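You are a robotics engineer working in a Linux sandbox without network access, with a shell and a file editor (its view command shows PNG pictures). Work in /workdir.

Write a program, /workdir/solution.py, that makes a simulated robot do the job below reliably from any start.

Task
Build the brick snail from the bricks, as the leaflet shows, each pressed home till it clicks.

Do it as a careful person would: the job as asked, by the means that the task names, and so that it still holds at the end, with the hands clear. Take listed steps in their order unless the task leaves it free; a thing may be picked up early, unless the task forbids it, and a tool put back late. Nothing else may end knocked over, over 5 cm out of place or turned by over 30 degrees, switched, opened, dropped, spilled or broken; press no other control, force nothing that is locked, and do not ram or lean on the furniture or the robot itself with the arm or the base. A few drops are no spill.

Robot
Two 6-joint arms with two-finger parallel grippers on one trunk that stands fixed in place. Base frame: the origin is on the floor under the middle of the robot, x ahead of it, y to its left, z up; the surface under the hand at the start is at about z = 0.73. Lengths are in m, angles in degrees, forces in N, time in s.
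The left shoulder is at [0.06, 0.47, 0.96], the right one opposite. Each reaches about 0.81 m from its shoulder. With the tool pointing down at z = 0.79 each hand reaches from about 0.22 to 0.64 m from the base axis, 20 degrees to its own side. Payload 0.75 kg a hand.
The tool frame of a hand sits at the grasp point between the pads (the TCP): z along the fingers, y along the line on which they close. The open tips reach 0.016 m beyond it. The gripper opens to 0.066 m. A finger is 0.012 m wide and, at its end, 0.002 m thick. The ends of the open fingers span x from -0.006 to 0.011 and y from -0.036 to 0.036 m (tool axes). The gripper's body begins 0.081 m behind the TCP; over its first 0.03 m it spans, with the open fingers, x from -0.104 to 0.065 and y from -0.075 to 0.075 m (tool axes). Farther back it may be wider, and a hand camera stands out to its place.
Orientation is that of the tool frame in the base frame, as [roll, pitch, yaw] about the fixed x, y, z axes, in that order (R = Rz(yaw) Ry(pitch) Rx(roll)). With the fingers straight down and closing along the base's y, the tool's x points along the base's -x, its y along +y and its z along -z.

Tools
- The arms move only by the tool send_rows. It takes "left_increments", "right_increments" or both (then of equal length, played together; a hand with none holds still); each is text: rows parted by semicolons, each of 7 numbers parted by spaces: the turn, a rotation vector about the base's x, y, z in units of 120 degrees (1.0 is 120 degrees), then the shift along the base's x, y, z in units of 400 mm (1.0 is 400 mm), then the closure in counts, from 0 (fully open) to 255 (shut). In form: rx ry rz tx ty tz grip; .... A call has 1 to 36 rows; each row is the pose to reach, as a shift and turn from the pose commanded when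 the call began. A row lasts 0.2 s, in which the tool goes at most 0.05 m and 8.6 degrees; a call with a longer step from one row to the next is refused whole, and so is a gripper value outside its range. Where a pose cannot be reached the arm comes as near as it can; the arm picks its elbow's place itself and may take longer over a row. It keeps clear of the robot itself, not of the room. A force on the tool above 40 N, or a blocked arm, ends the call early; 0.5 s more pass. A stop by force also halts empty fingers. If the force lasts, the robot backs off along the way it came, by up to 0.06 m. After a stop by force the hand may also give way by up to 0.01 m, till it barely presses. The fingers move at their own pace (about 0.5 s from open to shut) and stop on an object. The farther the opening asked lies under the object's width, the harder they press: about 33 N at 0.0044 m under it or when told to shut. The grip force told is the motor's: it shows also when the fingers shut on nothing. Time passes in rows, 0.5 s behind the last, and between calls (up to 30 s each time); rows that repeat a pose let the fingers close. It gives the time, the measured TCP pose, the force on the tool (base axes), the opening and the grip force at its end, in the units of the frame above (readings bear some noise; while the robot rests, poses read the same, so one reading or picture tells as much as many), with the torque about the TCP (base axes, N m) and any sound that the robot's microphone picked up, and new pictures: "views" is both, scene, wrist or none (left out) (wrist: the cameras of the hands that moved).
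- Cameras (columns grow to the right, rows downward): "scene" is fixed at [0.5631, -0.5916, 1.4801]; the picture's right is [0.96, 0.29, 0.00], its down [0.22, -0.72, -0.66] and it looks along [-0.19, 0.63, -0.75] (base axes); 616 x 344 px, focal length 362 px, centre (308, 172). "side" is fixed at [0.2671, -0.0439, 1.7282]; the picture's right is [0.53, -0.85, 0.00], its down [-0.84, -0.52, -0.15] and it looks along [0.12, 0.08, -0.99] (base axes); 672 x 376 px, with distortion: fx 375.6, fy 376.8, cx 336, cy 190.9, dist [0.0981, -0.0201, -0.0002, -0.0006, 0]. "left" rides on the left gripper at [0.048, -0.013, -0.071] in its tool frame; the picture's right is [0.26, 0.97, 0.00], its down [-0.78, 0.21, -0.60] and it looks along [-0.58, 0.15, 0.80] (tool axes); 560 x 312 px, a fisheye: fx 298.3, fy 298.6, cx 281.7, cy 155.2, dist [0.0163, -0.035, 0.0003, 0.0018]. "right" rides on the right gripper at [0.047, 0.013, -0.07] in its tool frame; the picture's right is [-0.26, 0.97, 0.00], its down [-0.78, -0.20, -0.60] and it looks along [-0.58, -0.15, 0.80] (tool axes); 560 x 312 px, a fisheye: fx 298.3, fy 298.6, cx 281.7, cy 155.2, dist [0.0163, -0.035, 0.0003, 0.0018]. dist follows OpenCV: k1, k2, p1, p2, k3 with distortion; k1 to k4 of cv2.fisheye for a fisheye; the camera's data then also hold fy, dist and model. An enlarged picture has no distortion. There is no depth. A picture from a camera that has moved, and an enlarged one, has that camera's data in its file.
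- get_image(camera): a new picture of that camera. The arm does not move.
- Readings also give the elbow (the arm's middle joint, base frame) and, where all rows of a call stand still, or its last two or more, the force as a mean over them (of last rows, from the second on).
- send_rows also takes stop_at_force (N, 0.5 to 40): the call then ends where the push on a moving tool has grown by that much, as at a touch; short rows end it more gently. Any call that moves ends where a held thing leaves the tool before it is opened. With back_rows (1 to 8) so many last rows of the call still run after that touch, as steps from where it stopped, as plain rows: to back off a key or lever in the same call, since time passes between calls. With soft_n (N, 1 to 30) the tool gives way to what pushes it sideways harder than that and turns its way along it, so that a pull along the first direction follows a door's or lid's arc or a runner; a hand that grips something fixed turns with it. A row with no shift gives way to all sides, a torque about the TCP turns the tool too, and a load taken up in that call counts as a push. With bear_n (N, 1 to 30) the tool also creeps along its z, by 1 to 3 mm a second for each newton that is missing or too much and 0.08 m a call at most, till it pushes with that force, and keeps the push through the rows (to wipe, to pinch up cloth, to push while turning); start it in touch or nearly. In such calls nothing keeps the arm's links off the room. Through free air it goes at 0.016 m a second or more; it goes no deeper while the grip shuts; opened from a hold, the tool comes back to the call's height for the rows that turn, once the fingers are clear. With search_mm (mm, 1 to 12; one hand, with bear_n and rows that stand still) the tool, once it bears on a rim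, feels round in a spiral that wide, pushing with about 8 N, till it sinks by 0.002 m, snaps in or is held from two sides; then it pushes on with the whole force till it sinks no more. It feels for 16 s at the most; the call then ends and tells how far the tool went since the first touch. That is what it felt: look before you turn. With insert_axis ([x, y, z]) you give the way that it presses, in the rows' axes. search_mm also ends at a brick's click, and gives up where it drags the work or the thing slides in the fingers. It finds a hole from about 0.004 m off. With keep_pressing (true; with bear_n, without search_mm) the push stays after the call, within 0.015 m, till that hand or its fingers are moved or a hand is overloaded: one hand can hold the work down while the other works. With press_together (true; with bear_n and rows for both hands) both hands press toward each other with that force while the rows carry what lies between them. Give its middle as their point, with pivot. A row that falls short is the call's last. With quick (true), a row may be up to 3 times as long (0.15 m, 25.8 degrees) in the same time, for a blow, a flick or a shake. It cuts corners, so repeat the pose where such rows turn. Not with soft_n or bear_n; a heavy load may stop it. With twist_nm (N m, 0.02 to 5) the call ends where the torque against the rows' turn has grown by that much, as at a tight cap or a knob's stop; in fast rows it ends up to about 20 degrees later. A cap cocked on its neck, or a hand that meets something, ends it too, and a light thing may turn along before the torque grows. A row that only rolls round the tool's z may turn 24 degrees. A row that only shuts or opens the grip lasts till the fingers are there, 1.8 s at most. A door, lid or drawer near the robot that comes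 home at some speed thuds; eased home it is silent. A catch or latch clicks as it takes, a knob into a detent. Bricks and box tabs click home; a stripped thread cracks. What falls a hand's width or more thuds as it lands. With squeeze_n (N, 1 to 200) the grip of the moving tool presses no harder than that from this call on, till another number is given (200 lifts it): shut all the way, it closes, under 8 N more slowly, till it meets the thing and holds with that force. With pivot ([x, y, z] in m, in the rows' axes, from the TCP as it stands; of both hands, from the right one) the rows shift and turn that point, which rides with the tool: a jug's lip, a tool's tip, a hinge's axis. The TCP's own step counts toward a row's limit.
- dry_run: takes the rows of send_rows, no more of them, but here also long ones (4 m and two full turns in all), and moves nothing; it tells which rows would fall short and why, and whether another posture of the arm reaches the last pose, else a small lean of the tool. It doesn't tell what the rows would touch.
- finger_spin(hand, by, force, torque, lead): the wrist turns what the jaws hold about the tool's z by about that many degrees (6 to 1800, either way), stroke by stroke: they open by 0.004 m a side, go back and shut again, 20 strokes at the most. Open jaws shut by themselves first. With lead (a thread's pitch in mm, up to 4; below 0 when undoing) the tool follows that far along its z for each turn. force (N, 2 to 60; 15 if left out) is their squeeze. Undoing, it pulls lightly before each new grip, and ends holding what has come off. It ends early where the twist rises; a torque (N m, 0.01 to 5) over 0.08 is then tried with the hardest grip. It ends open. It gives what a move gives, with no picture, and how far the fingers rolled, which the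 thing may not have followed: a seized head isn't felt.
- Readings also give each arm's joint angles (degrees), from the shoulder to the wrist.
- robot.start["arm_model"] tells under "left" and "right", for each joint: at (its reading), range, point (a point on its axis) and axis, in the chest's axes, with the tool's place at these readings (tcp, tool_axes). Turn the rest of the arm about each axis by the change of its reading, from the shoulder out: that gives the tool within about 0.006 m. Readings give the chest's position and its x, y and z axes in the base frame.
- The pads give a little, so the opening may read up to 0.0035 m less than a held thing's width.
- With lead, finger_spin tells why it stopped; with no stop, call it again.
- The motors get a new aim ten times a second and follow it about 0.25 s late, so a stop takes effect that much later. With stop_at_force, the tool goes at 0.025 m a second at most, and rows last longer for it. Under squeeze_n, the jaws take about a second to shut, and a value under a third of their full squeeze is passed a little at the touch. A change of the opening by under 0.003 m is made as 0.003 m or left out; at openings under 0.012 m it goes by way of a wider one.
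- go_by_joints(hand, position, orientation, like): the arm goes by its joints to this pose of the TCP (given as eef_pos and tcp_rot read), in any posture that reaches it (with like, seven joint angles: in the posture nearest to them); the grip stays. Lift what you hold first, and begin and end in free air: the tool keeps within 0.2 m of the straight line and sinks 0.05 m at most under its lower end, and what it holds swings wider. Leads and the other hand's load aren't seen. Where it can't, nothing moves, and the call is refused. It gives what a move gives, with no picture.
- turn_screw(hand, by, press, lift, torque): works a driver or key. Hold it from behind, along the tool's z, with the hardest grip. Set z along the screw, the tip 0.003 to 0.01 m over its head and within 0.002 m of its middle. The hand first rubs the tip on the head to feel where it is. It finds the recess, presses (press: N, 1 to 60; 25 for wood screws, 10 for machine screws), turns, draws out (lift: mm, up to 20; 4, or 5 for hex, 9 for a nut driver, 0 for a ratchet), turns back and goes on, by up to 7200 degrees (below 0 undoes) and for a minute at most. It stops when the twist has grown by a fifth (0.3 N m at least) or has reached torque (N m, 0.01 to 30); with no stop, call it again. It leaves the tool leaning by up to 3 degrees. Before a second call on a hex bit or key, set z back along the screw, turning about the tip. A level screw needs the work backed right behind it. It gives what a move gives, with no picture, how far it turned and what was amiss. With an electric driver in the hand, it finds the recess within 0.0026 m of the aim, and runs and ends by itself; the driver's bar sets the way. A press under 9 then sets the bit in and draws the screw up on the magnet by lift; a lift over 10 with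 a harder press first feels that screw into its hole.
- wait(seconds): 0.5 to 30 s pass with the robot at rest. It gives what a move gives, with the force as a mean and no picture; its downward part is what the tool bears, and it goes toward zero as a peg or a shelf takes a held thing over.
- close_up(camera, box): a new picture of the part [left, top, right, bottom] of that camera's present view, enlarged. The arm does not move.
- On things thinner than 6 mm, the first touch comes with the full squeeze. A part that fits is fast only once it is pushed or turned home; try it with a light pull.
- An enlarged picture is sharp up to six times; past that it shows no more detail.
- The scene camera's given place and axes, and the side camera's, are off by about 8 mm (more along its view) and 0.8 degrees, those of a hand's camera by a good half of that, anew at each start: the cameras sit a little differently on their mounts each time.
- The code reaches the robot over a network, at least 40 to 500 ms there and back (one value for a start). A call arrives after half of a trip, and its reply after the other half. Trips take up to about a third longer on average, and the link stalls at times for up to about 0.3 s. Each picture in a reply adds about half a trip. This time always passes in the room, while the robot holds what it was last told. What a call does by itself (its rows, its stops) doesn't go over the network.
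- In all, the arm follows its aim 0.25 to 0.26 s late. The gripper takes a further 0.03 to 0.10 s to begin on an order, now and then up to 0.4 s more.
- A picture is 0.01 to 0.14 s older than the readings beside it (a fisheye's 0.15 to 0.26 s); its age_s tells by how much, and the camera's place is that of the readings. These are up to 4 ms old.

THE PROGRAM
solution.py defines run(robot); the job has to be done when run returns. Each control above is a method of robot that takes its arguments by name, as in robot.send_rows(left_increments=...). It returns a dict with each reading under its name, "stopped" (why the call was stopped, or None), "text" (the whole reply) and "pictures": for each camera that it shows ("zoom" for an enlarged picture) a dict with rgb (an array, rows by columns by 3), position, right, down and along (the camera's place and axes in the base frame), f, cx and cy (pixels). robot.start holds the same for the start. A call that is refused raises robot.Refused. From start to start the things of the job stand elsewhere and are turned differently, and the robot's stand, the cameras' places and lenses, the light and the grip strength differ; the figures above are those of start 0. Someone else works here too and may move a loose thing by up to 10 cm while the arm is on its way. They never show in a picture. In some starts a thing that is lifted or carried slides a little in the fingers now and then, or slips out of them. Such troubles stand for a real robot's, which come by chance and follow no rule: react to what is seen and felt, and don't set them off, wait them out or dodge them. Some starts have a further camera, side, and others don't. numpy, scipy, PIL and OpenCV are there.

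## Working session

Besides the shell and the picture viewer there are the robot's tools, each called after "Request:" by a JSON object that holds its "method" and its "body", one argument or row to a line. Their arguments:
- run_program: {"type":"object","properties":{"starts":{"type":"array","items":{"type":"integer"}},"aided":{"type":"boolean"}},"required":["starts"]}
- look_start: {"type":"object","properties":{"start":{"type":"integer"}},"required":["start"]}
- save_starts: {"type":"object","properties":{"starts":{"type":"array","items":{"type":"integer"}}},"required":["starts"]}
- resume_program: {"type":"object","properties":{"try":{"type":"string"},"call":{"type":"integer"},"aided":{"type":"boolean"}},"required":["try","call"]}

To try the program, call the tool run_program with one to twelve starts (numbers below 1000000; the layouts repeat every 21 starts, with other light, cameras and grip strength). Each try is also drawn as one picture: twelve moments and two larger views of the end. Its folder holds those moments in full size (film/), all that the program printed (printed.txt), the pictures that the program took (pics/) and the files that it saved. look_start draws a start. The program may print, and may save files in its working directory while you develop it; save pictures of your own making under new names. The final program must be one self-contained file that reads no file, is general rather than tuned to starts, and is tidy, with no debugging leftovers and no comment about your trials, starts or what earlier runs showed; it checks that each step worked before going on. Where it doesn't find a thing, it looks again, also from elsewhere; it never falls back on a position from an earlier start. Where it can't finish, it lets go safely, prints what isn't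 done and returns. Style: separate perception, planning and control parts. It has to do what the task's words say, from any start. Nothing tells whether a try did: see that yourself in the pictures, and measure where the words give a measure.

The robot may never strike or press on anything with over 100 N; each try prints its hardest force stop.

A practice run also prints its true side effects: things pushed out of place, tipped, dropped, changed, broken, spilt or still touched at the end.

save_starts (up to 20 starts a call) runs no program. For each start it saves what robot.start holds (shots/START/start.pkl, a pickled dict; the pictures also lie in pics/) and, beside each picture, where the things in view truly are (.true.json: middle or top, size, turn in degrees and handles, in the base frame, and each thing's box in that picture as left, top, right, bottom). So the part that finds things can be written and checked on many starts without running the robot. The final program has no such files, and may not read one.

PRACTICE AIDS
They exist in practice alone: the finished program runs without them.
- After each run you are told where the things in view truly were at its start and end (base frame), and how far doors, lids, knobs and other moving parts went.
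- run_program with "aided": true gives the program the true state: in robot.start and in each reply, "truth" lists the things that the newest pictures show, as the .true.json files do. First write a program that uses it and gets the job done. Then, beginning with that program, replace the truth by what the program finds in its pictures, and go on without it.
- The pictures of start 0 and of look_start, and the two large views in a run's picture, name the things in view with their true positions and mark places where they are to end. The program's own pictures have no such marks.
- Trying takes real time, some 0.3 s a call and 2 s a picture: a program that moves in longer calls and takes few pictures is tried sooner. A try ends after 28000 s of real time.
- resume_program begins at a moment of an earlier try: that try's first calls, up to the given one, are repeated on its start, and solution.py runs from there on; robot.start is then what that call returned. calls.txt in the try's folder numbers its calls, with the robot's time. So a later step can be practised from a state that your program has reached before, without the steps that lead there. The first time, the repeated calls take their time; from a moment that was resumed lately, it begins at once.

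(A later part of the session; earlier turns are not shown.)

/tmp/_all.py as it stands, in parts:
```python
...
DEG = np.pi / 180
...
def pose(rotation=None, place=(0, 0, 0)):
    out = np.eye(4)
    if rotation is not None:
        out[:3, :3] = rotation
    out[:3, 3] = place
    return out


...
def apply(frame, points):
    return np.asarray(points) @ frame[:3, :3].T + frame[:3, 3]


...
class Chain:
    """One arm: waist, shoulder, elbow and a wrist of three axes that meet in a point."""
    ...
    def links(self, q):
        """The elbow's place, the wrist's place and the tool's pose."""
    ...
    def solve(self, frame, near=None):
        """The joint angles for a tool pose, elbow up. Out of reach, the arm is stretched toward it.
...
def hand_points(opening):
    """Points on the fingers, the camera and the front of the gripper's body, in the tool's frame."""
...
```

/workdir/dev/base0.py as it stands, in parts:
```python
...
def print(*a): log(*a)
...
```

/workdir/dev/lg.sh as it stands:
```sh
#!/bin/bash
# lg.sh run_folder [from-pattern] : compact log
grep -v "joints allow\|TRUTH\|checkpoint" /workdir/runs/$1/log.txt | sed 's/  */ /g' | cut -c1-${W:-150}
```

```bash
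cd /workdir && cat dev/lib.py | head -30; cat > dev/t_body.py <<'EOF'
import sys,re;sys.path.insert(0,'dev')
from lib import *
import pickle
out=pickle.load(open('runs/029_start4/body.pkl','rb'))
st=pickle.load(open('shots/4/start.pkl','rb'))
chain=Chain(st['arm_model']['right'],pose(np.array(st['chest axes']).T,st['chest position']))
print(chain.upper,chain.fore,chain.tool,chain.crook/DEG)
for y,z,lean,yaw,frames,text in out:
    m=re.search(r'\(row (\d+): ([^;]*);',text)
    if not m: print(y,z,lean,yaw,'none',text[:40]);continue
    k=int(m.group(1))-1
    f=frames[k];P=apply(f,hand_points(0.066));e,w,_=chain.links(chain.solve(f))
    print(y,z,lean,yaw,'x %.3f'%f[0,3],k,m.group(2)[-20:],'minx',np.round(P[P[:,0].argmin()],3),'wrist',np.round(w,3),'toolx',np.round(f[:2,0],1))
EOF
python3 dev/t_body.py | awk 'NR==1 || ($1==-0.3 || $1==0.05)' | cut -c1-150 | head -100
```

```text
import glob,sys,pickle,json,time,os
src=''.join(open(f).read() for f in sorted(glob.glob('/workdir/src/[a-y]_*.py')))
open('/tmp/_all.py','w').write(src)
exec(compile(src,'/tmp/_all.py','exec'))
sys.path.insert(0,'/workdir')
from dev.mont import mont
np.set_printoptions(precision=3,suppress=True,linewidth=200)
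def log(*a): pass
def save(*a): pass
def kind_of(name):
    if 'plate' in name: return PLATE
    if 'sloped' in name: return SLOPE
    if 'round' in name: return ROUND
    for k,v in (('by-two',TWO),('by-three',THREE),('by-four',FOUR)):
        if k in name: return v
def true_pose(t):
    return flat_pose(t['centre'][0],t['centre'][1],t['foot_top_z'][0],t['yaw']*DEG)
def draw(view,bodies,frame,img=None,col=(0,255,255),screens=(),k=1):
    if img is None: img=cv2.resize(np.ascontiguousarray(view.rgb[...,::-1]),None,fx=k,fy=k,interpolation=cv2.INTER_CUBIC)
    e=edges_in_sight(view,bodies,frame,screens)
    for p in view.project(apply(frame,e.point)):
        p=(p+.5)*k-.5
        cv2.circle(img,tuple(np.rint(p*16).astype(int)),14,col,-1,cv2.LINE_AA,4)
    return img
def fmt(d): return '[%6.1f %6.1f %6.1f | %5.1f %5.1f %5.1f]'%(*(d[:3]/MM),*(d[3:]/DEG))
from dev.plot import plot
BGR=dict(yellow=(0,190,240),red=(0,0,220),white=(200,200,200),blue=(220,60,0),black=(0,0,0),green=(60,160,40))
def draw_layout(L,title='',k=450,extra=()):
    im=np.full((int(.7*k),int(1.1*k),3),255,np.uint8)
    P=lambda p:np.rint(np.stack([(.58-p[...,1])*k,(.82-p[...,0])*k],-1)).astype(np.int32)
0.3058342851937957 0.30006107711597657 0.19972728907187418 11.228449514518328
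-0.3 0.757 0 0 x 0.234 20 eet the robot's body minx [ 0.135 -0.292  0.838] wrist [ 0.234 -0.3    0.957] toolx [-0.7 -0.7]
-0.3 0.757 0 40 x 0.246 18 eet the robot's body minx [ 0.163 -0.355  0.838] wrist [ 0.246 -0.3    0.957] toolx [-0.1 -1. ]
-0.3 0.757 0 80 x 0.246 18 eet the robot's body minx [ 0.148 -0.285  0.838] wrist [ 0.246 -0.3    0.957] toolx [ 0.5 -0.8]
-0.3 0.757 0 120 x 0.210 24 eet the robot's body minx [ 0.104 -0.299  0.838] wrist [ 0.21  -0.3    0.957] toolx [ 1.  -0.2]
-0.3 0.757 0 160 x 0.330 3  is at the shoulder) minx [ 0.224 -0.302  0.888] wrist [ 0.33  -0.3    1.007] toolx [1.  0.2]
-0.3 0.757 0 200 x 0.246 18 eet the robot's body minx [ 0.149 -0.323  0.838] wrist [ 0.246 -0.3    0.957] toolx [0.5 0.9]
-0.3 0.757 0 240 x 0.246 18 eet the robot's body minx [ 0.159 -0.253  0.838] wrist [ 0.246 -0.3    0.957] toolx [-0.2  1. ]
-0.3 0.757 0 280 x 0.228 21 eet the robot's body minx [ 0.132 -0.325  0.838] wrist [ 0.228 -0.3    0.957] toolx [-0.8  0.6]
-0.3 0.757 0 320 x 0.234 20 eet the robot's body minx [ 0.164 -0.23   0.838] wrist [ 0.234 -0.3    0.957] toolx [-1.  -0.1]
-0.3 0.81 0 0 x 0.222 22 eet the robot's body minx [ 0.123 -0.295  0.891] wrist [ 0.222 -0.3    1.01 ] toolx [-0.7 -0.7]
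-0.3 0.81 0 40 x 0.228 21 eet the robot's body minx [ 0.148 -0.359  0.891] wrist [ 0.228 -0.3    1.01 ] toolx [-0.1 -1. ]
-0.3 0.81 0 80 x 0.228 21 eet the robot's body minx [ 0.129 -0.29   0.891] wrist [ 0.228 -0.3    1.01 ] toolx [ 0.6 -0.8]
-0.3 0.81 0 120 x 0.198 26 eet the robot's body minx [ 0.092 -0.303  0.891] wrist [ 0.198 -0.3    1.01 ] toolx [ 1.  -0.2]
-0.3 0.81 0 160 x 0.330 3  is at the shoulder) minx [ 0.224 -0.302  0.941] wrist [ 0.33 -0.3   1.06] toolx [1.  0.2]
-0.3 0.81 0 200 x 0.228 21 eet the robot's body minx [ 0.133 -0.328  0.891] wrist [ 0.228 -0.3    1.01 ] toolx [0.4 0.9]
-0.3 0.81 0 240 x 0.228 21 eet the robot's body minx [ 0.138 -0.257  0.891] wrist [ 0.228 -0.3    1.01 ] toolx [-0.3  1. ]
-0.3 0.81 0 280 x 0.216 23 eet the robot's body minx [ 0.121 -0.328  0.891] wrist [ 0.216 -0.3    1.01 ] toolx [-0.8  0.5]
-0.3 0.81 0 320 x 0.198 26 eet the robot's body minx [ 0.12  -0.239  0.891] wrist [ 0.198 -0.3    1.01 ] toolx [-1.  -0.2]
-0.3 0.86 0 0 none every row is in reach
-0.3 0.86 0 40 none every row is in reach
-0.3 0.86 0 80 none every row is in reach
-0.3 0.86 0 120 x 0.162 32  is at the shoulder) minx [ 0.058 -0.318  0.941] wrist [ 0.162 -0.3    1.06 ] toolx [ 1. -0.]
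-0.3 0.86 0 160 x 0.330 3  is at the shoulder) minx [ 0.224 -0.302  0.991] wrist [ 0.33 -0.3   1.11] toolx [1.  0.2]
-0.3 0.86 0 200 none every row is in reach
-0.3 0.86 0 240 none every row is in reach
-0.3 0.86 0 280 none every row is in reach
-0.3 0.86 0 320 none every row is in reach
-0.3 0.86 25 0 none every row is in reach
-0.3 0.86 25 40 x 0.204 25 eet the robot's body minx [ 0.107 -0.261  0.934] wrist [ 0.149 -0.364  1.041] toolx [ 0.  -0.9]
-0.3 0.86 25 80 x 0.198 26 eet the robot's body minx [ 0.081 -0.322  0.907] wrist [ 0.145 -0.366  1.041] toolx [ 0.7 -0.7]
-0.3 0.86 25 120 x 0.174 30 eet the robot's body minx [ 0.053 -0.336  0.904] wrist [ 0.127 -0.37   1.041] toolx [ 1.  -0.1]
-0.3 0.86 25 160 x 0.330 3  is at the shoulder) minx [ 0.202 -0.316  0.945] wrist [ 0.259 -0.345  1.091] toolx [0.9 0.2]
-0.3 0.86 25 200 x 0.210 24 eet the robot's body minx [ 0.099 -0.353  0.897] wrist [ 0.154 -0.363  1.041] toolx [0.3 0.9]
-0.3 0.86 25 240 x 0.204 25 eet the robot's body minx [ 0.091 -0.288  0.92 ] wrist [ 0.149 -0.364  1.041] toolx [-0.4  0.9]
-0.3 0.86 25 280 x 0.192 27 eet the robot's body minx [ 0.083 -0.357  0.897] wrist [ 0.14  -0.367  1.041] toolx [-0.9  0.5]
-0.3 0.86 25 320 x 0.168 31 eet the robot's body minx [ 0.065 -0.277  0.933] wrist [ 0.123 -0.371  1.041] toolx [-0.9 -0.2]
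0.05 0.757 0 0 x 0.246 18 eet the robot's body minx [0.153 0.014 0.838] wrist [0.246 0.05  0.957] toolx [-0.3 -0.9]
0.05 0.757 0 40 x 0.246 18 eet the robot's body minx [0.153 0.085 0.838] wrist [0.246 0.05  0.957] toolx [ 0.3 -0.9]
0.05 0.757 0 80 x 0.222 22 eet the robot's body minx [0.12  0.08  0.838] wrist [0.222 0.05  0.957] toolx [ 0.9 -0.5]
0.05 0.757 0 120 x 0.330 3  is at the shoulder) minx [0.225 0.065 0.888] wrist [0.33  0.05  1.007] toolx [1. 0.]
0.05 0.757 0 160 x 0.330 3  is at the shoulder) minx [0.231 0.061 0.888] wrist [0.33  0.05  1.007] toolx [0.7 0.7]
0.05 0.757 0 200 x 0.246 18 eet the robot's body minx [0.171 0.115 0.838] wrist [0.246 0.05  0.957] toolx [-0.  1.]
0.05 0.757 0 240 x 0.240 19 eet the robot's body minx [0.141 0.05  0.838] wrist [0.24  0.05  0.957] toolx [-0.7  0.8]
0.05 0.757 0 280 x 0.228 21 eet the robot's body minx [ 0.153 -0.015  0.838] wrist [0.228 0.05  0.957] toolx [-1.   0.1]
0.05 0.757 0 320 x 0.228 21 eet the robot's body minx [0.133 0.079 0.838] wrist [0.228 0.05  0.957] toolx [-0.8 -0.5]
0.05 0.757 25 0 x 0.258 16 eet the robot's body minx [ 0.155 -0.01   0.803] wrist [ 0.228 -0.029  0.938] toolx [-0.3 -0.8]
0.05 0.757 25 40 x 0.264 15 eet the robot's body minx [0.16  0.056 0.831] wrist [ 0.233 -0.029  0.938] toolx [ 0.3 -0.9]
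0.05 0.757 25 80 x 0.240 19 eet the robot's body minx [0.128 0.051 0.83 ] wrist [ 0.212 -0.03   0.938] toolx [ 0.9 -0.5]
0.05 0.757 25 120 x 0.330 3  is at the shoulder) minx [0.211 0.038 0.866] wrist [ 0.291 -0.025  0.988] toolx [1. 0.]
0.05 0.757 25 160 x 0.330 3  is at the shoulder) minx [0.217 0.034 0.865] wrist [ 0.291 -0.025  0.988] toolx [0.7 0.6]
0.05 0.757 25 200 x 0.264 15 eet the robot's body minx [0.177 0.082 0.845] wrist [ 0.233 -0.029  0.938] toolx [-0.   0.9]
0.05 0.757 25 240 x 0.252 17 eet the robot's body minx [0.142 0.023 0.817] wrist [ 0.223 -0.029  0.938] toolx [-0.7  0.7]
0.05 0.757 25 280 x 0.246 18 eet the robot's body minx [ 0.16  -0.038  0.794] wrist [ 0.218 -0.029  0.938] toolx [-1.   0.2]
0.05 0.757 25 320 x 0.246 18 eet the robot's body minx [0.141 0.05  0.83 ] wrist [ 0.218 -0.029  0.938] toolx [-0.8 -0.4]
0.05 0.81 0 0 x 0.228 21 eet the robot's body minx [0.137 0.011 0.891] wrist [0.228 0.05  1.01 ] toolx [-0.3 -1. ]
0.05 0.81 0 40 x 0.228 21 eet the robot's body minx [0.134 0.082 0.891] wrist [0.228 0.05  1.01 ] toolx [ 0.4 -0.9]
0.05 0.81 0 80 x 0.210 24 eet the robot's body minx [0.108 0.078 0.891] wrist [0.21 0.05 1.01] toolx [ 0.9 -0.4]
0.05 0.81 0 120 x 0.330 3  is at the shoulder) minx [0.225 0.065 0.941] wrist [0.33 0.05 1.06] toolx [1. 0.]
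0.05 0.81 0 160 x 0.330 3  is at the shoulder) minx [0.231 0.061 0.941] wrist [0.33 0.05 1.06] toolx [0.7 0.7]
0.05 0.81 0 200 x 0.222 22 eet the robot's body minx [0.144 0.111 0.891] wrist [0.222 0.05  1.01 ] toolx [-0.  1.]
0.05 0.81 0 240 x 0.222 22 eet the robot's body minx [0.123 0.047 0.891] wrist [0.222 0.05  1.01 ] toolx [-0.7  0.7]
0.05 0.81 0 280 x 0.192 27 eet the robot's body minx [ 0.122 -0.02   0.891] wrist [0.192 0.05  1.01 ] toolx [-1.   0.1]
0.05 0.81 0 320 x 0.216 23 eet the robot's body minx [0.12  0.077 0.891] wrist [0.216 0.05  1.01 ] toolx [-0.8 -0.5]
0.05 0.81 25 0 x 0.234 20 eet the robot's body minx [ 0.133 -0.015  0.856] wrist [ 0.207 -0.03   0.991] toolx [-0.3 -0.9]
0.05 0.81 25 40 x 0.240 19 eet the robot's body minx [0.135 0.051 0.884] wrist [ 0.212 -0.03   0.991] toolx [ 0.4 -0.9]
0.05 0.81 25 80 x 0.228 21 eet the robot's body minx [0.116 0.049 0.883] wrist [ 0.202 -0.03   0.991] toolx [ 0.9 -0.5]
0.05 0.81 25 120 x 0.330 3  is at the shoulder) minx [0.211 0.038 0.919] wrist [ 0.291 -0.025  1.041] toolx [1. 0.]
0.05 0.81 25 160 x 0.330 3  is at the shoulder) minx [0.217 0.034 0.918] wrist [ 0.291 -0.025  1.041] toolx [0.7 0.6]
0.05 0.81 25 200 x 0.234 20 eet the robot's body minx [0.145 0.077 0.898] wrist [ 0.207 -0.03   0.991] toolx [-0.1  0.9]
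0.05 0.81 25 240 x 0.240 19 eet the robot's body minx [0.131 0.021 0.87 ] wrist [ 0.212 -0.03   0.991] toolx [-0.7  0.7]
0.05 0.81 25 280 x 0.210 24 eet the robot's body minx [ 0.13  -0.043  0.847] wrist [ 0.187 -0.031  0.991] toolx [-1.   0.1]
0.05 0.81 25 320 x 0.216 23 eet the robot's body minx [0.111 0.044 0.883] wrist [ 0.192 -0.031  0.991] toolx [-0.8 -0.5]
0.05 0.86 0 0 none every row is in reach
0.05 0.86 0 40 none every row is in reach
0.05 0.86 0 80 none every row is in reach
0.05 0.86 0 120 x 0.330 3  is at the shoulder) minx [0.225 0.065 0.991] wrist [0.33 0.05 1.11] toolx [1. 0.]
0.05 0.86 0 160 x 0.330 3  is at the shoulder) minx [0.231 0.061 0.991] wrist [0.33 0.05 1.11] toolx [0.7 0.7]
0.05 0.86 0 200 none every row is in reach
0.05 0.86 0 240 none every row is in reach
0.05 0.86 0 280 none every row is in reach
0.05 0.86 0 320 none every row is in reach
0.05 0.86 25 0 none every row is in reach
0.05 0.86 25 40 x 0.204 25 eet the robot's body minx [0.1   0.045 0.934] wrist [ 0.181 -0.031  1.041] toolx [ 0.4 -0.8]
0.05 0.86 25 80 x 0.186 28 eet the robot's body minx [0.075 0.04  0.933] wrist [ 0.166 -0.032  1.041] toolx [ 0.9 -0.4]
0.05 0.86 25 120 x 0.330 3  is at the shoulder) minx [0.211 0.038 0.969] wrist [ 0.291 -0.025  1.091] toolx [1. 0.]
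0.05 0.86 25 160 x 0.330 3  is at the shoulder) minx [0.217 0.034 0.968] wrist [ 0.291 -0.025  1.091] toolx [0.7 0.6]
0.05 0.86 25 200 none every row is in reach
0.05 0.86 25 240 x 0.204 25 eet the robot's body minx [0.097 0.014 0.92 ] wrist [ 0.181 -0.031  1.041] toolx [-0.7  0.7]
0.05 0.86 25 280 x 0.180 29 eet the robot's body minx [ 0.105 -0.047  0.897] wrist [ 0.161 -0.032  1.041] toolx [-1.   0.1]
0.05 0.86 25 320 none every row is in reach
```

```bash
cd /workdir && cat src/c_tracking.py
```

```text
# ======================================================================================
# Perception: fitting a known shape to the edges in a picture.
# ======================================================================================

GOOD_FIT = 0.56

Fit = namedtuple("Fit", "pose score stud_score count information")


class View:
    """An undistorted picture. `frame` is the camera's pose, as well as it is known.

    In glare a stud's rim need not be lighter than its ground; `glare` is how much such an edge counts.
    """

    def __init__(self, picture, glare=0.0):
        self.glare = glare
        self.rgb = np.ascontiguousarray(picture["rgb"][..., :3], np.uint8)
        self.focal = float(picture["f"])
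        self.centre = np.array([picture["cx"], picture["cy"]]) - 0.5
        axes = np.array([picture["right"], picture["down"], picture["along"]], float).T
        self.frame = pose(Rotation.from_matrix(axes).as_matrix(), picture["position"])
        self.size = np.array(self.rgb.shape[1::-1])
        self.blocked = np.zeros(self.rgb.shape[:2], np.uint8)

    @cached_property
    def log(self):
        return np.log(self.rgb.astype(np.float32) + 10)

    @cached_property
    def slopes(self):
        """The picture's gradients, as shares of the brightness round about."""
        level = cv2.GaussianBlur(self.rgb.astype(np.float32), (0, 0), 4) + 10
        return [slope / level for slope in gradients(self.rgb.astype(np.float32), 0.8)]

    def rays(self):
        """The matrix that turns a pixel (u, v, 1) into its direction in the base frame."""
        return self.frame[:3, :3] @ np.c_[np.eye(3, 2), np.r_[-self.centre, self.focal]]

    def project(self, points):
        """Pixels of points that are given in the camera's frame."""
        return points[..., :2] / np.maximum(points[..., 2:], 1e-4) * self.focal + self.centre

    def pixels(self, points):
        return self.project(apply(inverse(self.frame), points))

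    def ground(self, pixels, height):
        """Where the rays through these pixels meet the level plane at this height."""
        flat = (np.asarray(pixels, float) - self.centre) / self.focal
        rays = np.concatenate([flat, np.ones_like(flat[..., :1])], -1) @ self.frame[:3, :3].T
        return self.frame[:3, 3] + rays * (height - self.frame[2, 3]) / np.minimum(rays[..., 2:], -1e-3)

    def shows(self, pixels, border=3):
        inside = ((pixels > border) & (pixels < self.size - 1 - border)).all(-1)
        index = np.clip(np.rint(pixels), 0, self.size - 1).astype(int)
        return inside & (self.blocked[index[..., 1], index[..., 0]] == 0)

    def block(self, corners, grow=0):
        """Marks the outline of a convex body, given in the camera's frame, as out of sight."""
        outline = cv2.convexHull(np.clip(self.project(corners), -2e4, 2e4).astype(np.int32))
        cv2.fillConvexPoly(self.blocked, outline, 1)
        if grow:
            cv2.polylines(self.blocked, [outline], True, 1, 2 * grow)


def gradients(image, blur):
    soft = cv2.GaussianBlur(image, (0, 0), blur)
    return [cv2.Sobel(soft, cv2.CV_32F, *order, scale=0.125) for order in ((1, 0), (0, 1))]


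def lookup(image, pixels):
    pixels = pixels.astype(np.float32)
    return cv2.remap(image, pixels[..., 0], pixels[..., 1], cv2.INTER_LINEAR, borderMode=cv2.BORDER_REPLICATE)


Edges = namedtuple("Edges", "point along polarity")


def edges_in_sight(view, bodies, frame, screens=()):
    """Edge points of a rigid group of (shape, pose) at `frame` in the camera's frame.

    `screens` are further (shape, pose in the camera's frame) that may hide them.
    """
    placed = [(shape, frame @ place) for shape, place in bodies]
    found = []
    for k, ((shape, place), (_, seen)) in enumerate(zip(bodies, placed)):
        keep = np.flatnonzero(shape.facing(inverse(seen)[:3, 3]))
        points = apply(seen, shape.point[keep])
        free = view.shows(view.project(points)) & (points[:, 2] > 0.01)
        keep, points = keep[free], points[free]
        others = [(other, -0.3 * MM) for other in placed[:k] + placed[k + 1:]] + [(s, 1.5 * MM) for s in screens]
        for (other, at), margin in others:
            back = inverse(at)
            free = ~other.hides(back[:3, 3], apply(back, points), margin)
            keep, points = keep[free], points[free]
        found.append((apply(place, shape.point[keep]), shape.along[keep] @ place[:3, :3].T, shape.polarity[keep]))
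    return Edges(*map(np.concatenate, zip(*found)))


def edge_normals(view, points, along):
    """Pixels of edge points and the unit normals there; on a stud's rim they point outward."""
    pixels = view.project(points)
    tangent = unit(view.project(points + 1e-4 * along) - pixels)
    return pixels, np.c_[-tangent[:, 1], tangent[:, 0]]


def edge_candidates(view, pixels, normals, polarity, reach, count=4):
    """The strongest edges along each normal: their offsets in pixels and their weights."""
    steps = np.arange(-int(reach) - 2, int(reach) + 3)
    spots = pixels[:, None] + steps[None, :, None] * normals[:, None]
    gx, gy = (lookup(slope, spots) for slope in view.slopes)
    nx, ny = normals[:, 0, None, None], normals[:, 1, None, None]
    across, sideways = gx * nx + gy * ny, gy * nx - gx * ny
    size = np.sqrt((across ** 2).mean(2))
    strength = np.where(polarity[:, None] != 0, np.maximum(across.mean(2) * polarity[:, None], view.glare * size), size)
    clean = strength - 1.2 * np.sqrt((sideways ** 2).mean(2))
    before, at, after = strength[:, :-2], strength[:, 1:-1], strength[:, 2:]
    peak = np.where((at > before) & (at >= after), np.maximum(clean[:, 1:-1] - 0.004, 0), 0)
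    offset = steps[1:-1] + 0.5 * (before - after) / np.minimum(before + after - 2 * at, -1e-6)
    best = np.argsort(-peak, axis=1)[:, :count]
    peak = np.take_along_axis(peak, best, 1)
    return np.where(peak > 0, np.take_along_axis(offset, best, 1), 0), peak / (peak + 0.03)


def edge_support(gaps, weights, width):
    """For each edge point, from 0 to 1: how clearly the picture has an edge there."""
    return (np.sqrt(weights) * np.exp(-0.5 * (gaps / (1.5 * width)) ** 2)).max(1)


def spread(frame, across=30 * MM, upward=30 * MM, tilt=15 * DEG, yaw=30 * DEG):
    """Information matrix of a guess at `frame`, from how far it may be off in its own axes."""
    axes = np.kron(np.eye(2), frame[:3, :3])
    return axes @ np.diag(np.array([across, across, upward, tilt, tilt, yaw]) ** -2.0) @ axes.T


def refine(view, bodies, frame, slack=2 * MM, prior=None, screens=()):
    """Moves a rigid group, in the camera's frame, until its edges lie on those in the picture."""
    anchor, stiffness = prior or (frame, spread(frame))
    information = np.zeros((6, 6))
    edges = edges_in_sight(view, bodies, frame, screens)
    if len(edges.point) < 12:
        return Fit(frame, 0.0, 0.0, 0, information)
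    scale = view.focal / np.median(apply(frame, edges.point)[:, 2])
    finest = max(0.7, 0.12 * MM * scale)
    for width in np.geomspace(max(slack * scale / 2, finest), finest, 4):
        pixels, normals = edge_normals(view, apply(frame, edges.point), edges.along @ frame[:3, :3].T)
        offsets, weights = edge_candidates(view, pixels, normals, edges.polarity, 2.5 * width + 1)
        for _ in range(4):
            points = apply(frame, edges.point)
            gaps = offsets - ((view.project(points) - pixels) * normals).sum(1)[:, None]
            belief = weights * np.exp(-0.5 * (gaps / width) ** 2)
            share = belief / (belief.sum(1, keepdims=True) + 0.15)
            depth = points[:, 2:]
            pull = np.c_[normals, -(normals * points[:, :2]).sum(1, keepdims=True) / depth] * view.focal / depth
            jacobian = np.c_[pull, np.cross(points - frame[:3, 3], pull)] / (2 * width)
            information = jacobian.T @ (jacobian * share.sum(1, keepdims=True))
            push = jacobian.T @ (share * gaps).sum(1) / (2 * width) + stiffness @ difference(anchor, frame)
            frame = nudged(frame, np.linalg.solve(information + stiffness, push))
    support = edge_support(gaps, weights, finest)
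    holes = edges.polarity > 0
    return Fit(frame, support.mean(), support[holes].mean() if holes.any() else 0.0, len(support), information)


def evidence(view, bodies, frame, screens=()):
    """How much the picture speaks for a group at exactly this pose in the camera's frame."""
    edges = edges_in_sight(view, bodies, frame, screens)
    if len(edges.point) < 12:
        return 0.0
    points = apply(frame, edges.point)
    width = max(0.8, 0.15 * MM * view.focal / np.median(points[:, 2]))
    pixels, normals = edge_normals(view, points, edges.along @ frame[:3, :3].T)
    return (edge_support(*edge_candidates(view, pixels, normals, edges.polarity, 3 * width), width) - 0.38).sum()


def count_studs(view, bodies, frame, guess, screens=()):
    """A plate fits nearly as well some studs further on. Returns the one of these poses that fits best."""
    def merit(other):
        return evidence(view, bodies, other, screens) - apart(view.frame @ other, guess) / (4 * MM)

    while True:
        steps = itertools.product((-PITCH, 0, PITCH), repeat=2)
        best = max((frame @ shift(*step) for step in steps), key=merit)
        if np.allclose(best, frame):
            return frame
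        frame = best


class Search:
    """Slides shapes over a top view of the picture round one spot, to find where their edges fit."""

    BINS = 16

    def __init__(self, view, spot, radius, extent, grain):
        self.view, self.spot, self.grain = view, np.array(spot, float), grain
        self.steps = int(radius / grain) + 1
        self.middle = self.steps + int(extent / grain) + 2
        ticks = np.arange(-2 * self.middle, 2 * self.middle + 2) * grain / 2 - grain / 4
        grid = np.stack([*np.meshgrid(ticks, ticks), np.zeros((len(ticks),) * 2)], -1)
        pixels = view.pixels(grid + self.spot)
        top = cv2.resize(lookup(view.log, pixels), None, fx=0.5, fy=0.5, interpolation=cv2.INTER_AREA)
        self.maps = self._responses(top, view.shows(pixels[::2, ::2]))

    def _responses(self, top, valid):
        """For each direction: how much like a rim (signed) and like any edge each pixel is."""
        gx, gy = gradients(top, 0.6)
        maps = np.empty((2, self.BINS, *valid.shape), np.float32)
        for k in range(self.BINS // 2):
            cos, sin = np.float32([np.cos(2 * np.pi * k / self.BINS), np.sin(2 * np.pi * k / self.BINS)])
            across = gx * cos + gy * sin
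            penalty = 0.7 * np.sqrt(((gy * cos - gx * sin) ** 2).mean(2)) + 0.004
            rise, size = across.mean(2), np.sqrt((across ** 2).mean(2))
            for slot, raw in (((1, k), rise), ((1, k + self.BINS // 2), -rise), ((0, k), size)):
                raw = np.maximum(np.maximum(raw, self.view.glare * size) - penalty, 0)
                maps[slot] = cv2.GaussianBlur(np.where(valid, raw / (raw + 0.05), np.float32(0.15)), (0, 0), 0.7)
            maps[0, k + self.BINS // 2] = maps[0, k]
        return maps

    def best(self, bodies, frame, screens=(), most=260):
        """The best level shift of a group that is guessed at `frame` (base frame): score and pose."""
        view = self.view
        seen = inverse(view.frame) @ frame
        edges = edges_in_sight(view, bodies, seen, screens)
        if len(edges.point) < 12:
            return 0.0, frame
        pick = np.random.default_rng(0).permutation(len(edges.point))[:most]
        points, along, polarity = (field[pick] for field in edges)
        start, ahead = (view.ground(view.project(apply(seen, p)), self.spot[2]) for p in (points, points + 1e-4 * along))
        angle = np.arctan2(*(ahead - start)[:, 1::-1].T) - np.pi / 2 + np.pi * (polarity < 0)
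        bins = np.rint(angle / (2 * np.pi) * self.BINS).astype(int) % self.BINS
        cells = np.rint((start - self.spot)[:, :2] / self.grain).astype(int) + self.middle - self.steps
        width = 2 * self.steps + 1
        total = np.zeros((width, width), np.float32)
        for (u, v), k, signed in zip(np.clip(cells, 0, 2 * (self.middle - self.steps)), bins, polarity != 0):
            total += self.maps[int(signed), k, v:v + width, u:u + width]
        v, u = np.unravel_index(total.argmax(), total.shape)
        return total[v, u] / len(bins), shift((u - self.steps) * self.grain, (v - self.steps) * self.grain) @ frame
```

```bash
cd /workdir && ls runs/028_start10/v*lost* && python3 -c "
import cv2,glob
import numpy as np
fs=sorted(glob.glob('runs/028_start10/v*lost*'))[1:5]
ims=[cv2.imread(f) for f in fs]
print([i.shape for i in ims])
cv2.imwrite('/tmp/a.png',np.hstack([cv2.resize(i[150:310,200:360],None,fx=2,fy=2,interpolation=cv2.INTER_CUBIC) for i in ims]))
"; W=120 dev/lg.sh 028_start10 | grep "sight slope" | tail -12
```

```text
runs/028_start10/v051_lost.jpg
runs/028_start10/v084_lost.jpg
runs/028_start10/v097_lost.jpg
runs/028_start10/v110_lost.jpg
runs/028_start10/v123_lost.jpg
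runs/028_start10/v136_lost.jpg
runs/028_start10/v149_lost.jpg
[(560, 560, 3), (560, 560, 3), (560, 560, 3), (560, 560, 3)]
 sight slope 2 rise 0 0.54 0.49 n137 [ 1.3 1.1 1.5 | 3.4 0.2 -0.8]
 sight slope 2 rise 0.006 0.53 0.51 n137 [ 1.3 0.8 1.4 | 2.1 0.4 -0.8]
 sight slope 2 rise -0.006 0.54 0.48 n137 [ 1.3 1.2 1.6 | 3.6 0.2 -0.9]
 sight slope 2 rise 0 0.54 0.48 n137 [ 1.3 1.0 1.4 | 3.7 0.4 -0.7]
 sight slope 2 rise 0.006 0.54 0.48 n137 [ 1.3 0.9 1.3 | 3.5 0.4 -0.7]
 sight slope 2 rise -0.006 0.53 0.47 n137 [ 1.3 1.0 1.5 | 3.9 0.3 -0.7]
 sight slope 2 rise 0 0.52 0.44 n137 [ 1.4 0.9 1.6 | 4.1 0.2 -0.7]
 sight slope 2 rise 0.006 0.52 0.43 n137 [ 1.4 0.8 1.6 | 4.2 0.2 -0.7]
 sight slope 2 rise -0.006 0.51 0.44 n137 [ 1.4 0.9 1.7 | 4.3 0.2 -0.7]
 sight slope 2 rise 0 0.56 0.50 n137 [ 1.4 1.1 1.8 | 3.9 0.3 -0.6]
 sight slope 2 rise 0.006 0.56 0.50 n137 [ 1.4 1.1 1.8 | 3.9 0.3 -0.6]
 sight slope 2 rise -0.006 0.55 0.50 n137 [ 1.4 1.1 1.8 | 3.9 0.3 -0.6]
```

View /tmp/a.png

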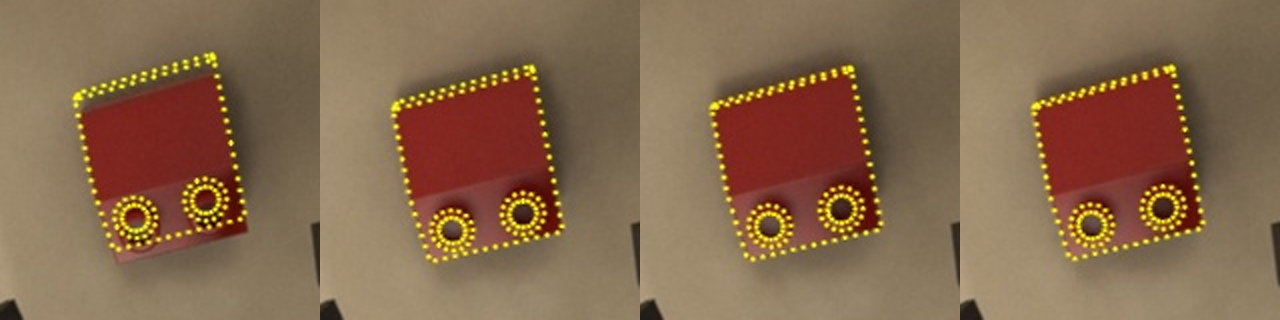

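```bash
cd /workdir && ls runs/028_start10/pics | tail -4; ls runs/028_start10/pics | wc -l; cat src/d_hand_eye.py; grep -n "glare" src/*.py | grep -v c_tracking
```

```text
904_zoom.json
904_zoom.png
910_zoom.json
910_zoom.png
682


# ======================================================================================
# Perception: the hand in its own camera.
# ======================================================================================

FINGER_TIP = 16 * MM
FINGER_WEDGE = MM * np.array([(5.2, 0, 16), (-5.2, 0, 16), (-24.8, 5.3, -40), (-24.8, 26.1, -40), (16.2, 26.1, -40)])
FINGER_KNUCKLE = MM * np.array([(13.9 + 11.6 * np.cos(a), y, -52.2 + 11.6 * np.sin(a))
                                for a in np.arange(12) * np.pi / 6 for y in (4.4, 23.6)])
FINGER_ROOT = MM * box_corners((-25, 3, -58), (10, 27, -40))


def on_fingers(points, opening):
    """Points of one finger, placed on both, in the tool's frame."""
    return [(points + (0, opening / 2, 0)) * (1, side, 1) for side in (1, -1)]


def block_fingers(view, mount, opening):
    for part in (FINGER_WEDGE, FINGER_KNUCKLE, FINGER_ROOT):
        for corners in on_fingers(part, opening):
            view.block(apply(inverse(mount), corners), grow=3)


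def finger_outline(view, mount, opening):
    """Points on the outline of the finger ends (camera frame) and the outward normals in the picture."""
    points, normals = [], []
    for corners in on_fingers(FINGER_WEDGE, opening):
        corners = apply(inverse(mount), corners)
        pixels = view.project(corners)
        ring = ConvexHull(pixels).vertices
        for i, j in zip(ring, np.roll(ring, -1)):
            if min(i, j) < 2:
                i, j = sorted((i, j))
                normal = unit(pixels[j] - pixels[i])[::-1] * (1, -1)
                normal *= np.sign(normal @ (pixels[i] - pixels.mean(0)))
                for share in np.linspace(0.1, 0.9, 10) if j < 2 else np.linspace(0.02, 0.4, 20):
                    points.append(corners[i] + share * (corners[j] - corners[i]))
                    normals.append(normal)
    return np.array(points), np.array(normals)


def fit_mount(views, mount, opening):
    """The camera's true place on the hand, from the outline of the dark fingers, and how well the worse one fits.

    Of views from several places the brightest pixels are taken, so that dark things behind drop out.
    """
    view = views[0]
    grey = np.max([other.rgb.mean(2) for other in views], axis=0).astype(np.float32)
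    grey /= np.median(grey[:len(grey) // 2])
    for step, blur in ((2.5 * MM, 3.5), (0.6 * MM, 1.5), (0.15 * MM, 0.8)):
        points, normals = finger_outline(view, mount, opening)
        offsets = np.array(list(itertools.product(range(-9, 10), repeat=3))) * step
        pixels = view.project(points - offsets[:, None])
        gx, gy = (lookup(slope, pixels) for slope in gradients(grey, blur))
        rise = gx * normals[:, 0] + gy * normals[:, 1] - np.abs(gy * normals[:, 0] - gx * normals[:, 1])
        scores = rise / (np.abs(rise) + 0.1 / blur)
        best = scores.mean(1).argmax()
        mount = mount @ shift(*offsets[best])
    return mount, min(half.mean() for half in np.array_split(scores[best], 2))


def between_the_pads(seen, kind):
    """The pose in the tool's frame that a part takes when the pads shut on it."""
    if kind is PLATE:
        return seen
    if kind is ROUND:
        across = unit(np.array([0, 1, 0]) - seen[1, 2] * seen[:3, 2])
    else:
        across = max((sign * axis for axis in seen[:3, :3].T for sign in (1, -1)), key=lambda axis: axis[1])
    middle = apply(seen, UP * kind.height / 2)
    return shift(middle[0], 0, middle[2]) @ pose(turn(np.cross(across, (0, 1, 0)))) @ shift(*-middle) @ seen


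def fit_held(view, kind, mount, held, expected):
    """Fits a brick in the fingers. If it has slid, other places along the pads are tried."""
    def attempt(guess):
        start = inverse(mount) @ guess
        prior = start, spread(start, 3 * MM, 3 * MM, 3 * DEG, 3 * DEG)
        return refine(view, kind.alone, refine(view, kind.alone, start, 2.5 * MM, prior).pose, 0.7 * MM, prior)

    best = attempt(held)
    if best.score < max(expected, 0.5):
        slides = itertools.product((-6, -3, 0, 3, 6), (-3, 0, 3, 6), (-20, -10, 0, 10, 20))
        others = [attempt(pose(turn((0, tilt * DEG, 0)), (x * MM, 0, z * MM)) @ held) for x, z, tilt in slides]
        better = [fit for fit in others if fit.score > best.score + 0.04]
        best = max([best] + better, key=lambda fit: (fit.score - 0.3) * fit.count)
    return best


def offset_from(target, brick, kind):
    """How far the worst stud of a brick is off to the side of its target, and how high the brick stands."""
    relative = inverse(target) @ brick
    return np.linalg.norm((apply(relative, kind.sockets) - kind.sockets)[:, :2], axis=1).max(), relative[2, 3]


def hangs_on(view, model, brick, target, screens):
    """Whether the plate has come up with a brick that was lifted off `target`; poses in the camera's frame."""
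    tilts = [(0, 0, 0), (4, 0, 0), (-4, 0, 0), (0, 4, 0), (0, -4, 0)]
    guesses = [brick @ pose(turn(np.array(tilt) * DEG), -3 * MM * UP) @ inverse(target) for tilt in tilts]
    fit = max((refine(view, model, guess, 3 * MM, screens=screens) for guess in guesses), key=lambda fit: fit.score)
    log('    hang? %.2f' % fit.score, fmt(difference(inverse(fit.pose) @ brick, target))) #D
    return fit.score > 0.5 and norm(difference(brick, fit.pose @ target)[:3]) < 6 * MM


def misfit(view, model, plate, place):
    """How far a built brick stands above its place, with the plate at this pose in the camera's frame."""
    screens = [(kind, plate @ at) for kind, at in model if at is not place.pose]
    fits = []
    for rise in np.arange(0, 4.6, 1.5) * MM:
        guess = plate @ raised(place.pose, rise)
        prior = guess, spread(guess, 0.4 * MM, 2 * MM, 1.5 * DEG, 0.5 * DEG)
        fits.append(refine(view, place.kind.alone, guess, 0.8 * MM, prior, screens))
    fit = max(fits, key=lambda fit: fit.score)
    log('    misfit', place, '%.2f n%d' % (fit.score, fit.count), fmt(difference(inverse(plate) @ fit.pose, place.pose))) #D
    return apply(inverse(plate @ place.pose) @ fit.pose, place.kind.sockets)[:, 2].max() if fit.score > 0.5 else np.inf
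```

```bash
cd /workdir && cat src/e_finding.py
```

```text
# ======================================================================================
# Perception: finding the plate, the bricks and the free table in a view from above.
# ======================================================================================

AREA_NEAR, AREA_FAR, AREA_SIDE = 0.14, 0.80, 0.53
GRAIN = 0.8 * MM
GLARE = 0.5
STUD_LEVEL = TABLE + BRICK_HEIGHT + STUD_HEIGHT

TINTS = dict(white=(0, 0, 0), black=(0, 0, 0), yellow=(0.54, 0.26, -0.8), red=(0.81, -0.35, -0.47), blue=(-0.65, -0.1, 0.75))

Sighting = namedtuple("Sighting", "kind pose tint score")
Census = namedtuple("Census", "plate loose ground")


def zoom_boxes(view):
    """Parts of a fixed camera's picture that cover the work area finely enough when enlarged."""
    grid = np.array(list(itertools.product(np.linspace(AREA_NEAR + 0.02, AREA_FAR - 0.02, 40),
                                           np.linspace(0.03 - AREA_SIDE, AREA_SIDE - 0.03, 60), [TABLE])))
    grid = grid[view.shows(view.pixels(grid), 0)]
    pixels, scales = view.pixels(grid), view.focal / np.linalg.norm(grid - view.frame[:3, 3], axis=1)
    boxes = []
    while len(pixels):
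        first = pixels[:, 1].argmin()
        size, margin = np.minimum(view.size * GRAIN * scales[first], view.size), 15 * MM * scales[first]
        band = pixels[:, 1] < pixels[first, 1] + size[1] - 2 * margin
        low = np.clip(np.array([pixels[band, 0].min(), pixels[first, 1]]) - margin, 0, view.size - size)
        high = low + size
        done = ((pixels >= np.where(low > 0, low + margin - 1, -1))
                & (pixels <= np.where(high < view.size - 0.5, high - margin, np.inf))).all(1)
        boxes.append([round(value) for value in (*low, *high)])
        pixels, scales = pixels[~done], scales[~done]
    return boxes


def from_above(views):
    """Joins views from one place into the picture that a camera there would take looking straight down."""
    eye = views[0].frame[:3, 3]
    size = round(2 * AREA_SIDE / GRAIN), round((AREA_FAR - AREA_NEAR) / GRAIN)
    top = View(dict(rgb=np.zeros((*size[::-1], 3)), position=eye, right=(0, -1, 0), down=(-1, 0, 0), along=-UP,
                    f=(eye[2] - TABLE) / GRAIN, cx=(AREA_SIDE - eye[1]) / GRAIN, cy=(AREA_FAR - eye[0]) / GRAIN), GLARE)
    total = np.zeros((*size[::-1], 4), np.float32)
    for view in views:
        inside = np.pad(view.blocked[1:-1, 1:-1] == 0, 1).astype(np.uint8)
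        weight = np.minimum(cv2.distanceTransform(inside, cv2.DIST_L2, 3), 25)[..., None]
        layers = np.concatenate([view.rgb * weight, weight], -1)
        total += cv2.warpPerspective(layers, np.linalg.inv(top.rays()) @ view.rays(), size)
    top.rgb = (total[..., :3] / np.maximum(total[..., 3:], 1e-3)).clip(0, 255).astype(np.uint8)
    top.blocked = cv2.dilate((total[..., 3] < 1).astype(np.uint8), np.ones((5, 5)))
    return top


def stud_spots(top):
    """Places in a view from above that look like a stud, the clearest first."""
    scale = top.focal / (top.frame[2, 3] - STUD_LEVEL)
    gx, gy = (slope.mean(2) for slope in top.slopes)
    response = np.zeros_like(gx)
    for angle in np.arange(16) * np.pi / 8:
        cos, sin = np.float32([np.cos(angle), np.sin(angle)])
        across, sideways = gx * cos + gy * sin, np.abs(gy * cos - gx * sin)
        for radius, sign in ((STUD_INNER, 1), (STUD_OUTER, -1)):
            clean = np.maximum(np.maximum(sign * across, -GLARE * sign * across) - 0.7 * sideways - 0.004, 0)
            back = np.float32([[1, 0, -radius * scale * cos], [0, 1, -radius * scale * sin]])
            response += cv2.warpAffine(clean / (clean + 0.03), back, tuple(top.size)) / 32
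    rows, columns = np.nonzero((response == cv2.dilate(response, np.ones((15, 15)))) & (response > 0.27) & (top.blocked == 0))
    order = np.argsort(-response[rows, columns])
    return top.ground(np.c_[columns, rows][order], STUD_LEVEL)


def fit_level(view, bodies, guess, slack):
    """Refines the pose of a group that lies level on the table; the guess is in the base frame."""
    seen = inverse(view.frame) @ guess
    prior = seen, spread(seen, 10 * MM, 8 * MM, 1 * DEG, 8 * DEG)
    return refine(view, bodies, refine(view, bodies, seen, slack, prior).pose, 1 * MM, prior)


def on_the_table(view, frame):
    """The pose on the table that looks most like this pose in the camera's frame."""
    found = view.frame @ frame
    return flat_pose(*view.ground(view.project(frame[:3, 3]), TABLE), yaw_of(found))


def mostly_seen(view, kind, frame):
    return view.shows(view.project(apply(frame, kind.point))).mean() > 0.7


def best_turn(search, kind, step):
    yaws = np.arange(0, kind.symmetry, step) if kind.symmetry else [0]
    return max((search.best(kind.alone, flat_pose(*search.spot[:2], TABLE, yaw)) for yaw in yaws), key=lambda found: found[0])


def find_plate(top, spots, model):
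    """Looks for the plate, with what is built on it, where studs are crowded. Returns its fit or None."""
    best = -np.inf, None
    for _ in range(3):
        close = np.linalg.norm(spots[:, None] - spots, axis=2) < 70 * MM
        if len(spots) == 0 or close.sum(1).max() < 12:
            break
        crowd = close[close.sum(1).argmax()]
        middle = np.r_[spots[crowd, :2].mean(0), TABLE + PLATE_HEIGHT + 2 * MM]
        _, guess = best_turn(Search(top, middle, 70 * MM, 0.13, 1.2 * MM), PLATE, 1.5 * DEG)
        seen = fit_level(top, PLATE.alone, guess, 3 * MM).pose
        for twin in PLATE.twins():
            fit = fit_level(top, model, top.frame @ count_studs(top, model, seen @ twin, guess), 1 * MM)
            weight = evidence(top, model, fit.pose)
            log('    plate? %.2f %.0f' % (fit.score, weight), (top.frame @ fit.pose)[:3, 3]) #D
            if fit.score > 0.36 and mostly_seen(top, PLATE, fit.pose) and weight > best[0]:
                best = weight, fit
        if best[1] is not None:
            break
        spots = spots[~crowd]
    return best[1]


def tint_of(view, kind, frame):
    """The hue of a brick at this pose in the camera's frame: a vector, of unit length unless the brick is pale."""
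    inner = (kind.corners - kind.corners.mean(0)) * 0.85 + kind.corners.mean(0)
    mask = np.zeros_like(view.blocked)
    cv2.fillConvexPoly(mask, cv2.convexHull(view.project(apply(frame, inner)).astype(np.int32)), 1)
    tints = view.log[mask > 0] - view.log[mask > 0].mean(1, keepdims=True)
    vivid = np.linalg.norm(tints, axis=1)
    tint = np.median(tints[vivid >= np.median(vivid)], axis=0)
    return tint / max(norm(tint), 0.6)


def find_brick(top, spot):
    """Tries every kind of brick round a spot. Returns the kind that fits best and its fit."""
    search = Search(top, spot - 2 * MM * UP, 27 * MM, 62 * MM, GRAIN)
    fits = [(kind, fit_level(top, kind.alone, best_turn(search, kind, 2.4 * MM / kind.half[0])[1], 2.5 * MM))
            for kind in (ROUND, TWO, SLOPE, THREE, FOUR)]
    return max(fits, key=lambda option: (option[1].score - 0.38) * option[1].count)


def find_parts(top, model):
    """Sightings of the plate and of the upright bricks. What is found is left out of the further search."""
    spots, found, unseen = stud_spots(top), [], top.blocked.copy()

    def note(kind, fit, bodies):
        found.append(Sighting(kind, on_the_table(top, fit.pose), tint_of(top, kind, fit.pose), fit.score))
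        for shape, place in bodies:
            top.block(apply(fit.pose @ place, np.r_[shape.corners, shape.studs]), grow=2)

    fit = find_plate(top, spots, model)
    if fit:
        note(PLATE, fit, model)
    for spot in spots[top.shows(top.pixels(spots))][:160]:
        for _ in range(2):
            if not top.shows(top.pixels(spot)):
                break
            kind, fit = find_brick(top, spot)
            find_parts.all.append((spot, kind, fit)) #D
            if fit.score < 0.53 or fit.stud_score < 0.4 or not mostly_seen(top, kind, fit.pose):
                break
            note(kind, fit, kind.alone)
    top.blocked = unseen
    return found
find_parts.all = [] #D


def merged(known, fresh):
    """Adds what only a further view shows, shifted by as much as the two views differ on the things round it."""
    gaps = np.array([[apart(a.pose, b.pose) + (a.kind is not b.kind or norm(a.tint - b.tint) > 0.6)
                      for b in fresh] for a in known]).reshape(len(known), len(fresh))
    pairs = [(known[i], fresh[j]) for i, j in zip(*linear_sum_assignment(np.minimum(gaps, 0.06))) if gaps[i, j] < 0.06]
    result = list(known)
    for sighting in fresh:
        if any(sighting is b for _, b in pairs):
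            continue
        if pairs:
            weights = [1 / (apart(b.pose, sighting.pose) ** 2 + 0.05 ** 2) ** 2 for _, b in pairs]
            offset = np.average([a.pose[:3, 3] - b.pose[:3, 3] for a, b in pairs], axis=0, weights=weights)
            sighting = sighting._replace(pose=shift(*offset) @ sighting.pose)
        rivals = [other for other in result if apart(other.pose, sighting.pose) < other.kind.half[1] + sighting.kind.half[1] - 6 * MM]
        if all(other.kind.half[0] < sighting.kind.half[0] for other in rivals):
            result = [other for other in result if not any(other is rival for rival in rivals)] + [sighting]
    return result


def among(frame, others):
    return any(apart(frame, other) < 20 * MM for other in others)


def allot(sightings, places, doubted):
    """Pairs sightings with the places that still need a brick. Those at doubted poses are the last choice."""
    def cost(sighting, place):
        if sighting.kind is not place.kind:
            return 9
        return norm(sighting.tint - TINTS[place.colour]) - sighting.score + 0.4 * among(sighting.pose, doubted)

    costs = np.array([[cost(sighting, place) for place in places] for sighting in sightings]).reshape(len(sightings), len(places))
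    return [Piece(places[j].colour, places[j].kind, sightings[i].pose)
            for i, j in zip(*linear_sum_assignment(np.minimum(costs, 0.3))) if costs[i, j] < 0.3]


class Ground:
    """A map of where the table is bare but for the parts, and of where something tall stands on it."""

    CELL = 5 * GRAIN
    TALL = TABLE + 0.085

    def __init__(self, top, sightings, earlier=None):
        ticks = np.arange(AREA_NEAR, AREA_FAR, self.CELL), np.arange(-AREA_SIDE, AREA_SIDE, self.CELL)
        self.grid = np.stack(np.broadcast_arrays(ticks[0][:, None], ticks[1], TABLE), -1)
        pixels = top.pixels(self.grid)
        slope = np.sqrt(sum((part ** 2).mean(2) for part in gradients(top.log, 1.5)))
        smooth = (lookup(cv2.dilate(slope, np.ones((5, 5))), pixels) < 0.024) & top.shows(pixels)
        labels = cv2.connectedComponents(self._grown(smooth, -8 * MM).astype(np.uint8), connectivity=4)[1]
        bare, parts = np.zeros_like(smooth), np.zeros_like(smooth)
        for sighting in sightings:
            gaps = level_gaps(self.grid, column_of(sighting.kind, sighting.pose))
            votes = np.bincount(labels[gaps < 40 * MM], minlength=2)[1:]
            bare |= (labels == votes.argmax() + 1) & (votes.max() > 0)
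            parts |= gaps < 22 * MM
        grey = cv2.GaussianBlur(top.log.mean(2), (0, 0), 2)
        dark = (grey < np.median(lookup(grey, pixels)[bare | parts]) - 0.45).astype(np.uint8) & (top.blocked == 0)
        strays = np.unique(labels[~self._hull(parts) | (lookup(dark, pixels) > 0)])
        bare = self._grown(self._grown(bare | (labels > 0) & ~np.isin(labels, strays), 14 * MM), -6 * MM)
        table = self._hull(bare)
        self.extent = self._grown(self._hull(parts), 60 * MM) | (earlier.extent if earlier else False)
        free = (bare | parts & table) & self.extent
        self._room = self._depth(free) - self._depth(~free)
        solid = (lookup(dark, pixels) & lookup(dark, top.pixels(self.grid + 70 * MM * UP))).astype(bool) & table & ~bare & ~parts
        self._gap = self._depth(~self._grown(self._grown(solid, -16 * MM), 46 * MM))

    def _depth(self, mask):
        """For each cell of a region: how far it is from the nearest cell outside."""
        return np.minimum(cv2.distanceTransform(mask.astype(np.uint8), cv2.DIST_L2, 5), 250) * self.CELL

    def _grown(self, mask, by):
        return self._depth(~mask) <= by if by > 0 else self._depth(mask) > -by

    @staticmethod
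    def _hull(mask):
        hull = np.zeros(mask.shape, np.uint8)
        if mask.any():
            cv2.fillConvexPoly(hull, cv2.convexHull(cv2.findNonZero(mask.astype(np.uint8))), 1)
        return hull > 0

    def _read(self, field, points):
        cells = np.rint((points[..., :2] - self.grid[0, 0, :2]) / self.CELL).astype(int).clip(0, np.array(field.shape) - 1)
        return field[cells[..., 0], cells[..., 1]]

    def room(self, points):
        """How far inside the bare table these points lie."""
        return self._read(self._room, points)

    def gap(self, points):
        """How far these points are from anything tall. Height above it counts as room."""
        return np.maximum(self._read(self._gap, points), 2 * (points[..., 2] - self.TALL))

    def spots(self, radius):
        spots = self.grid[::4, ::4].reshape(-1, 3)
        return spots[self.room(spots) > radius]


def survey(tops, model, places, doubted, ground):
    """Takes in views from above, one after the other, until the plate and a brick for each place are found."""
    sightings, views = [], []
    for top in tops:
        fresh = find_parts(top, model)
        views.append((len(fresh), top))
        sightings = merged(sightings, fresh)
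        plate = max((seen for seen in sightings if seen.kind is PLATE), key=lambda seen: seen.score, default=None)
        loose = allot(sightings, places, doubted)
        log('  SURVEY', len(fresh), len(sightings), len(loose), 'of', len(places), bool(plate), ['%.2f' % seen.score for seen in fresh]); draw_top(top, fresh) #D
        if plate and len(loose) == len(places) and not any(among(piece.pose, doubted) for piece in loose):
            break
    return plate and Census(plate.pose, loose, Ground(max(views, key=lambda view: view[0])[1], sightings, ground))
```

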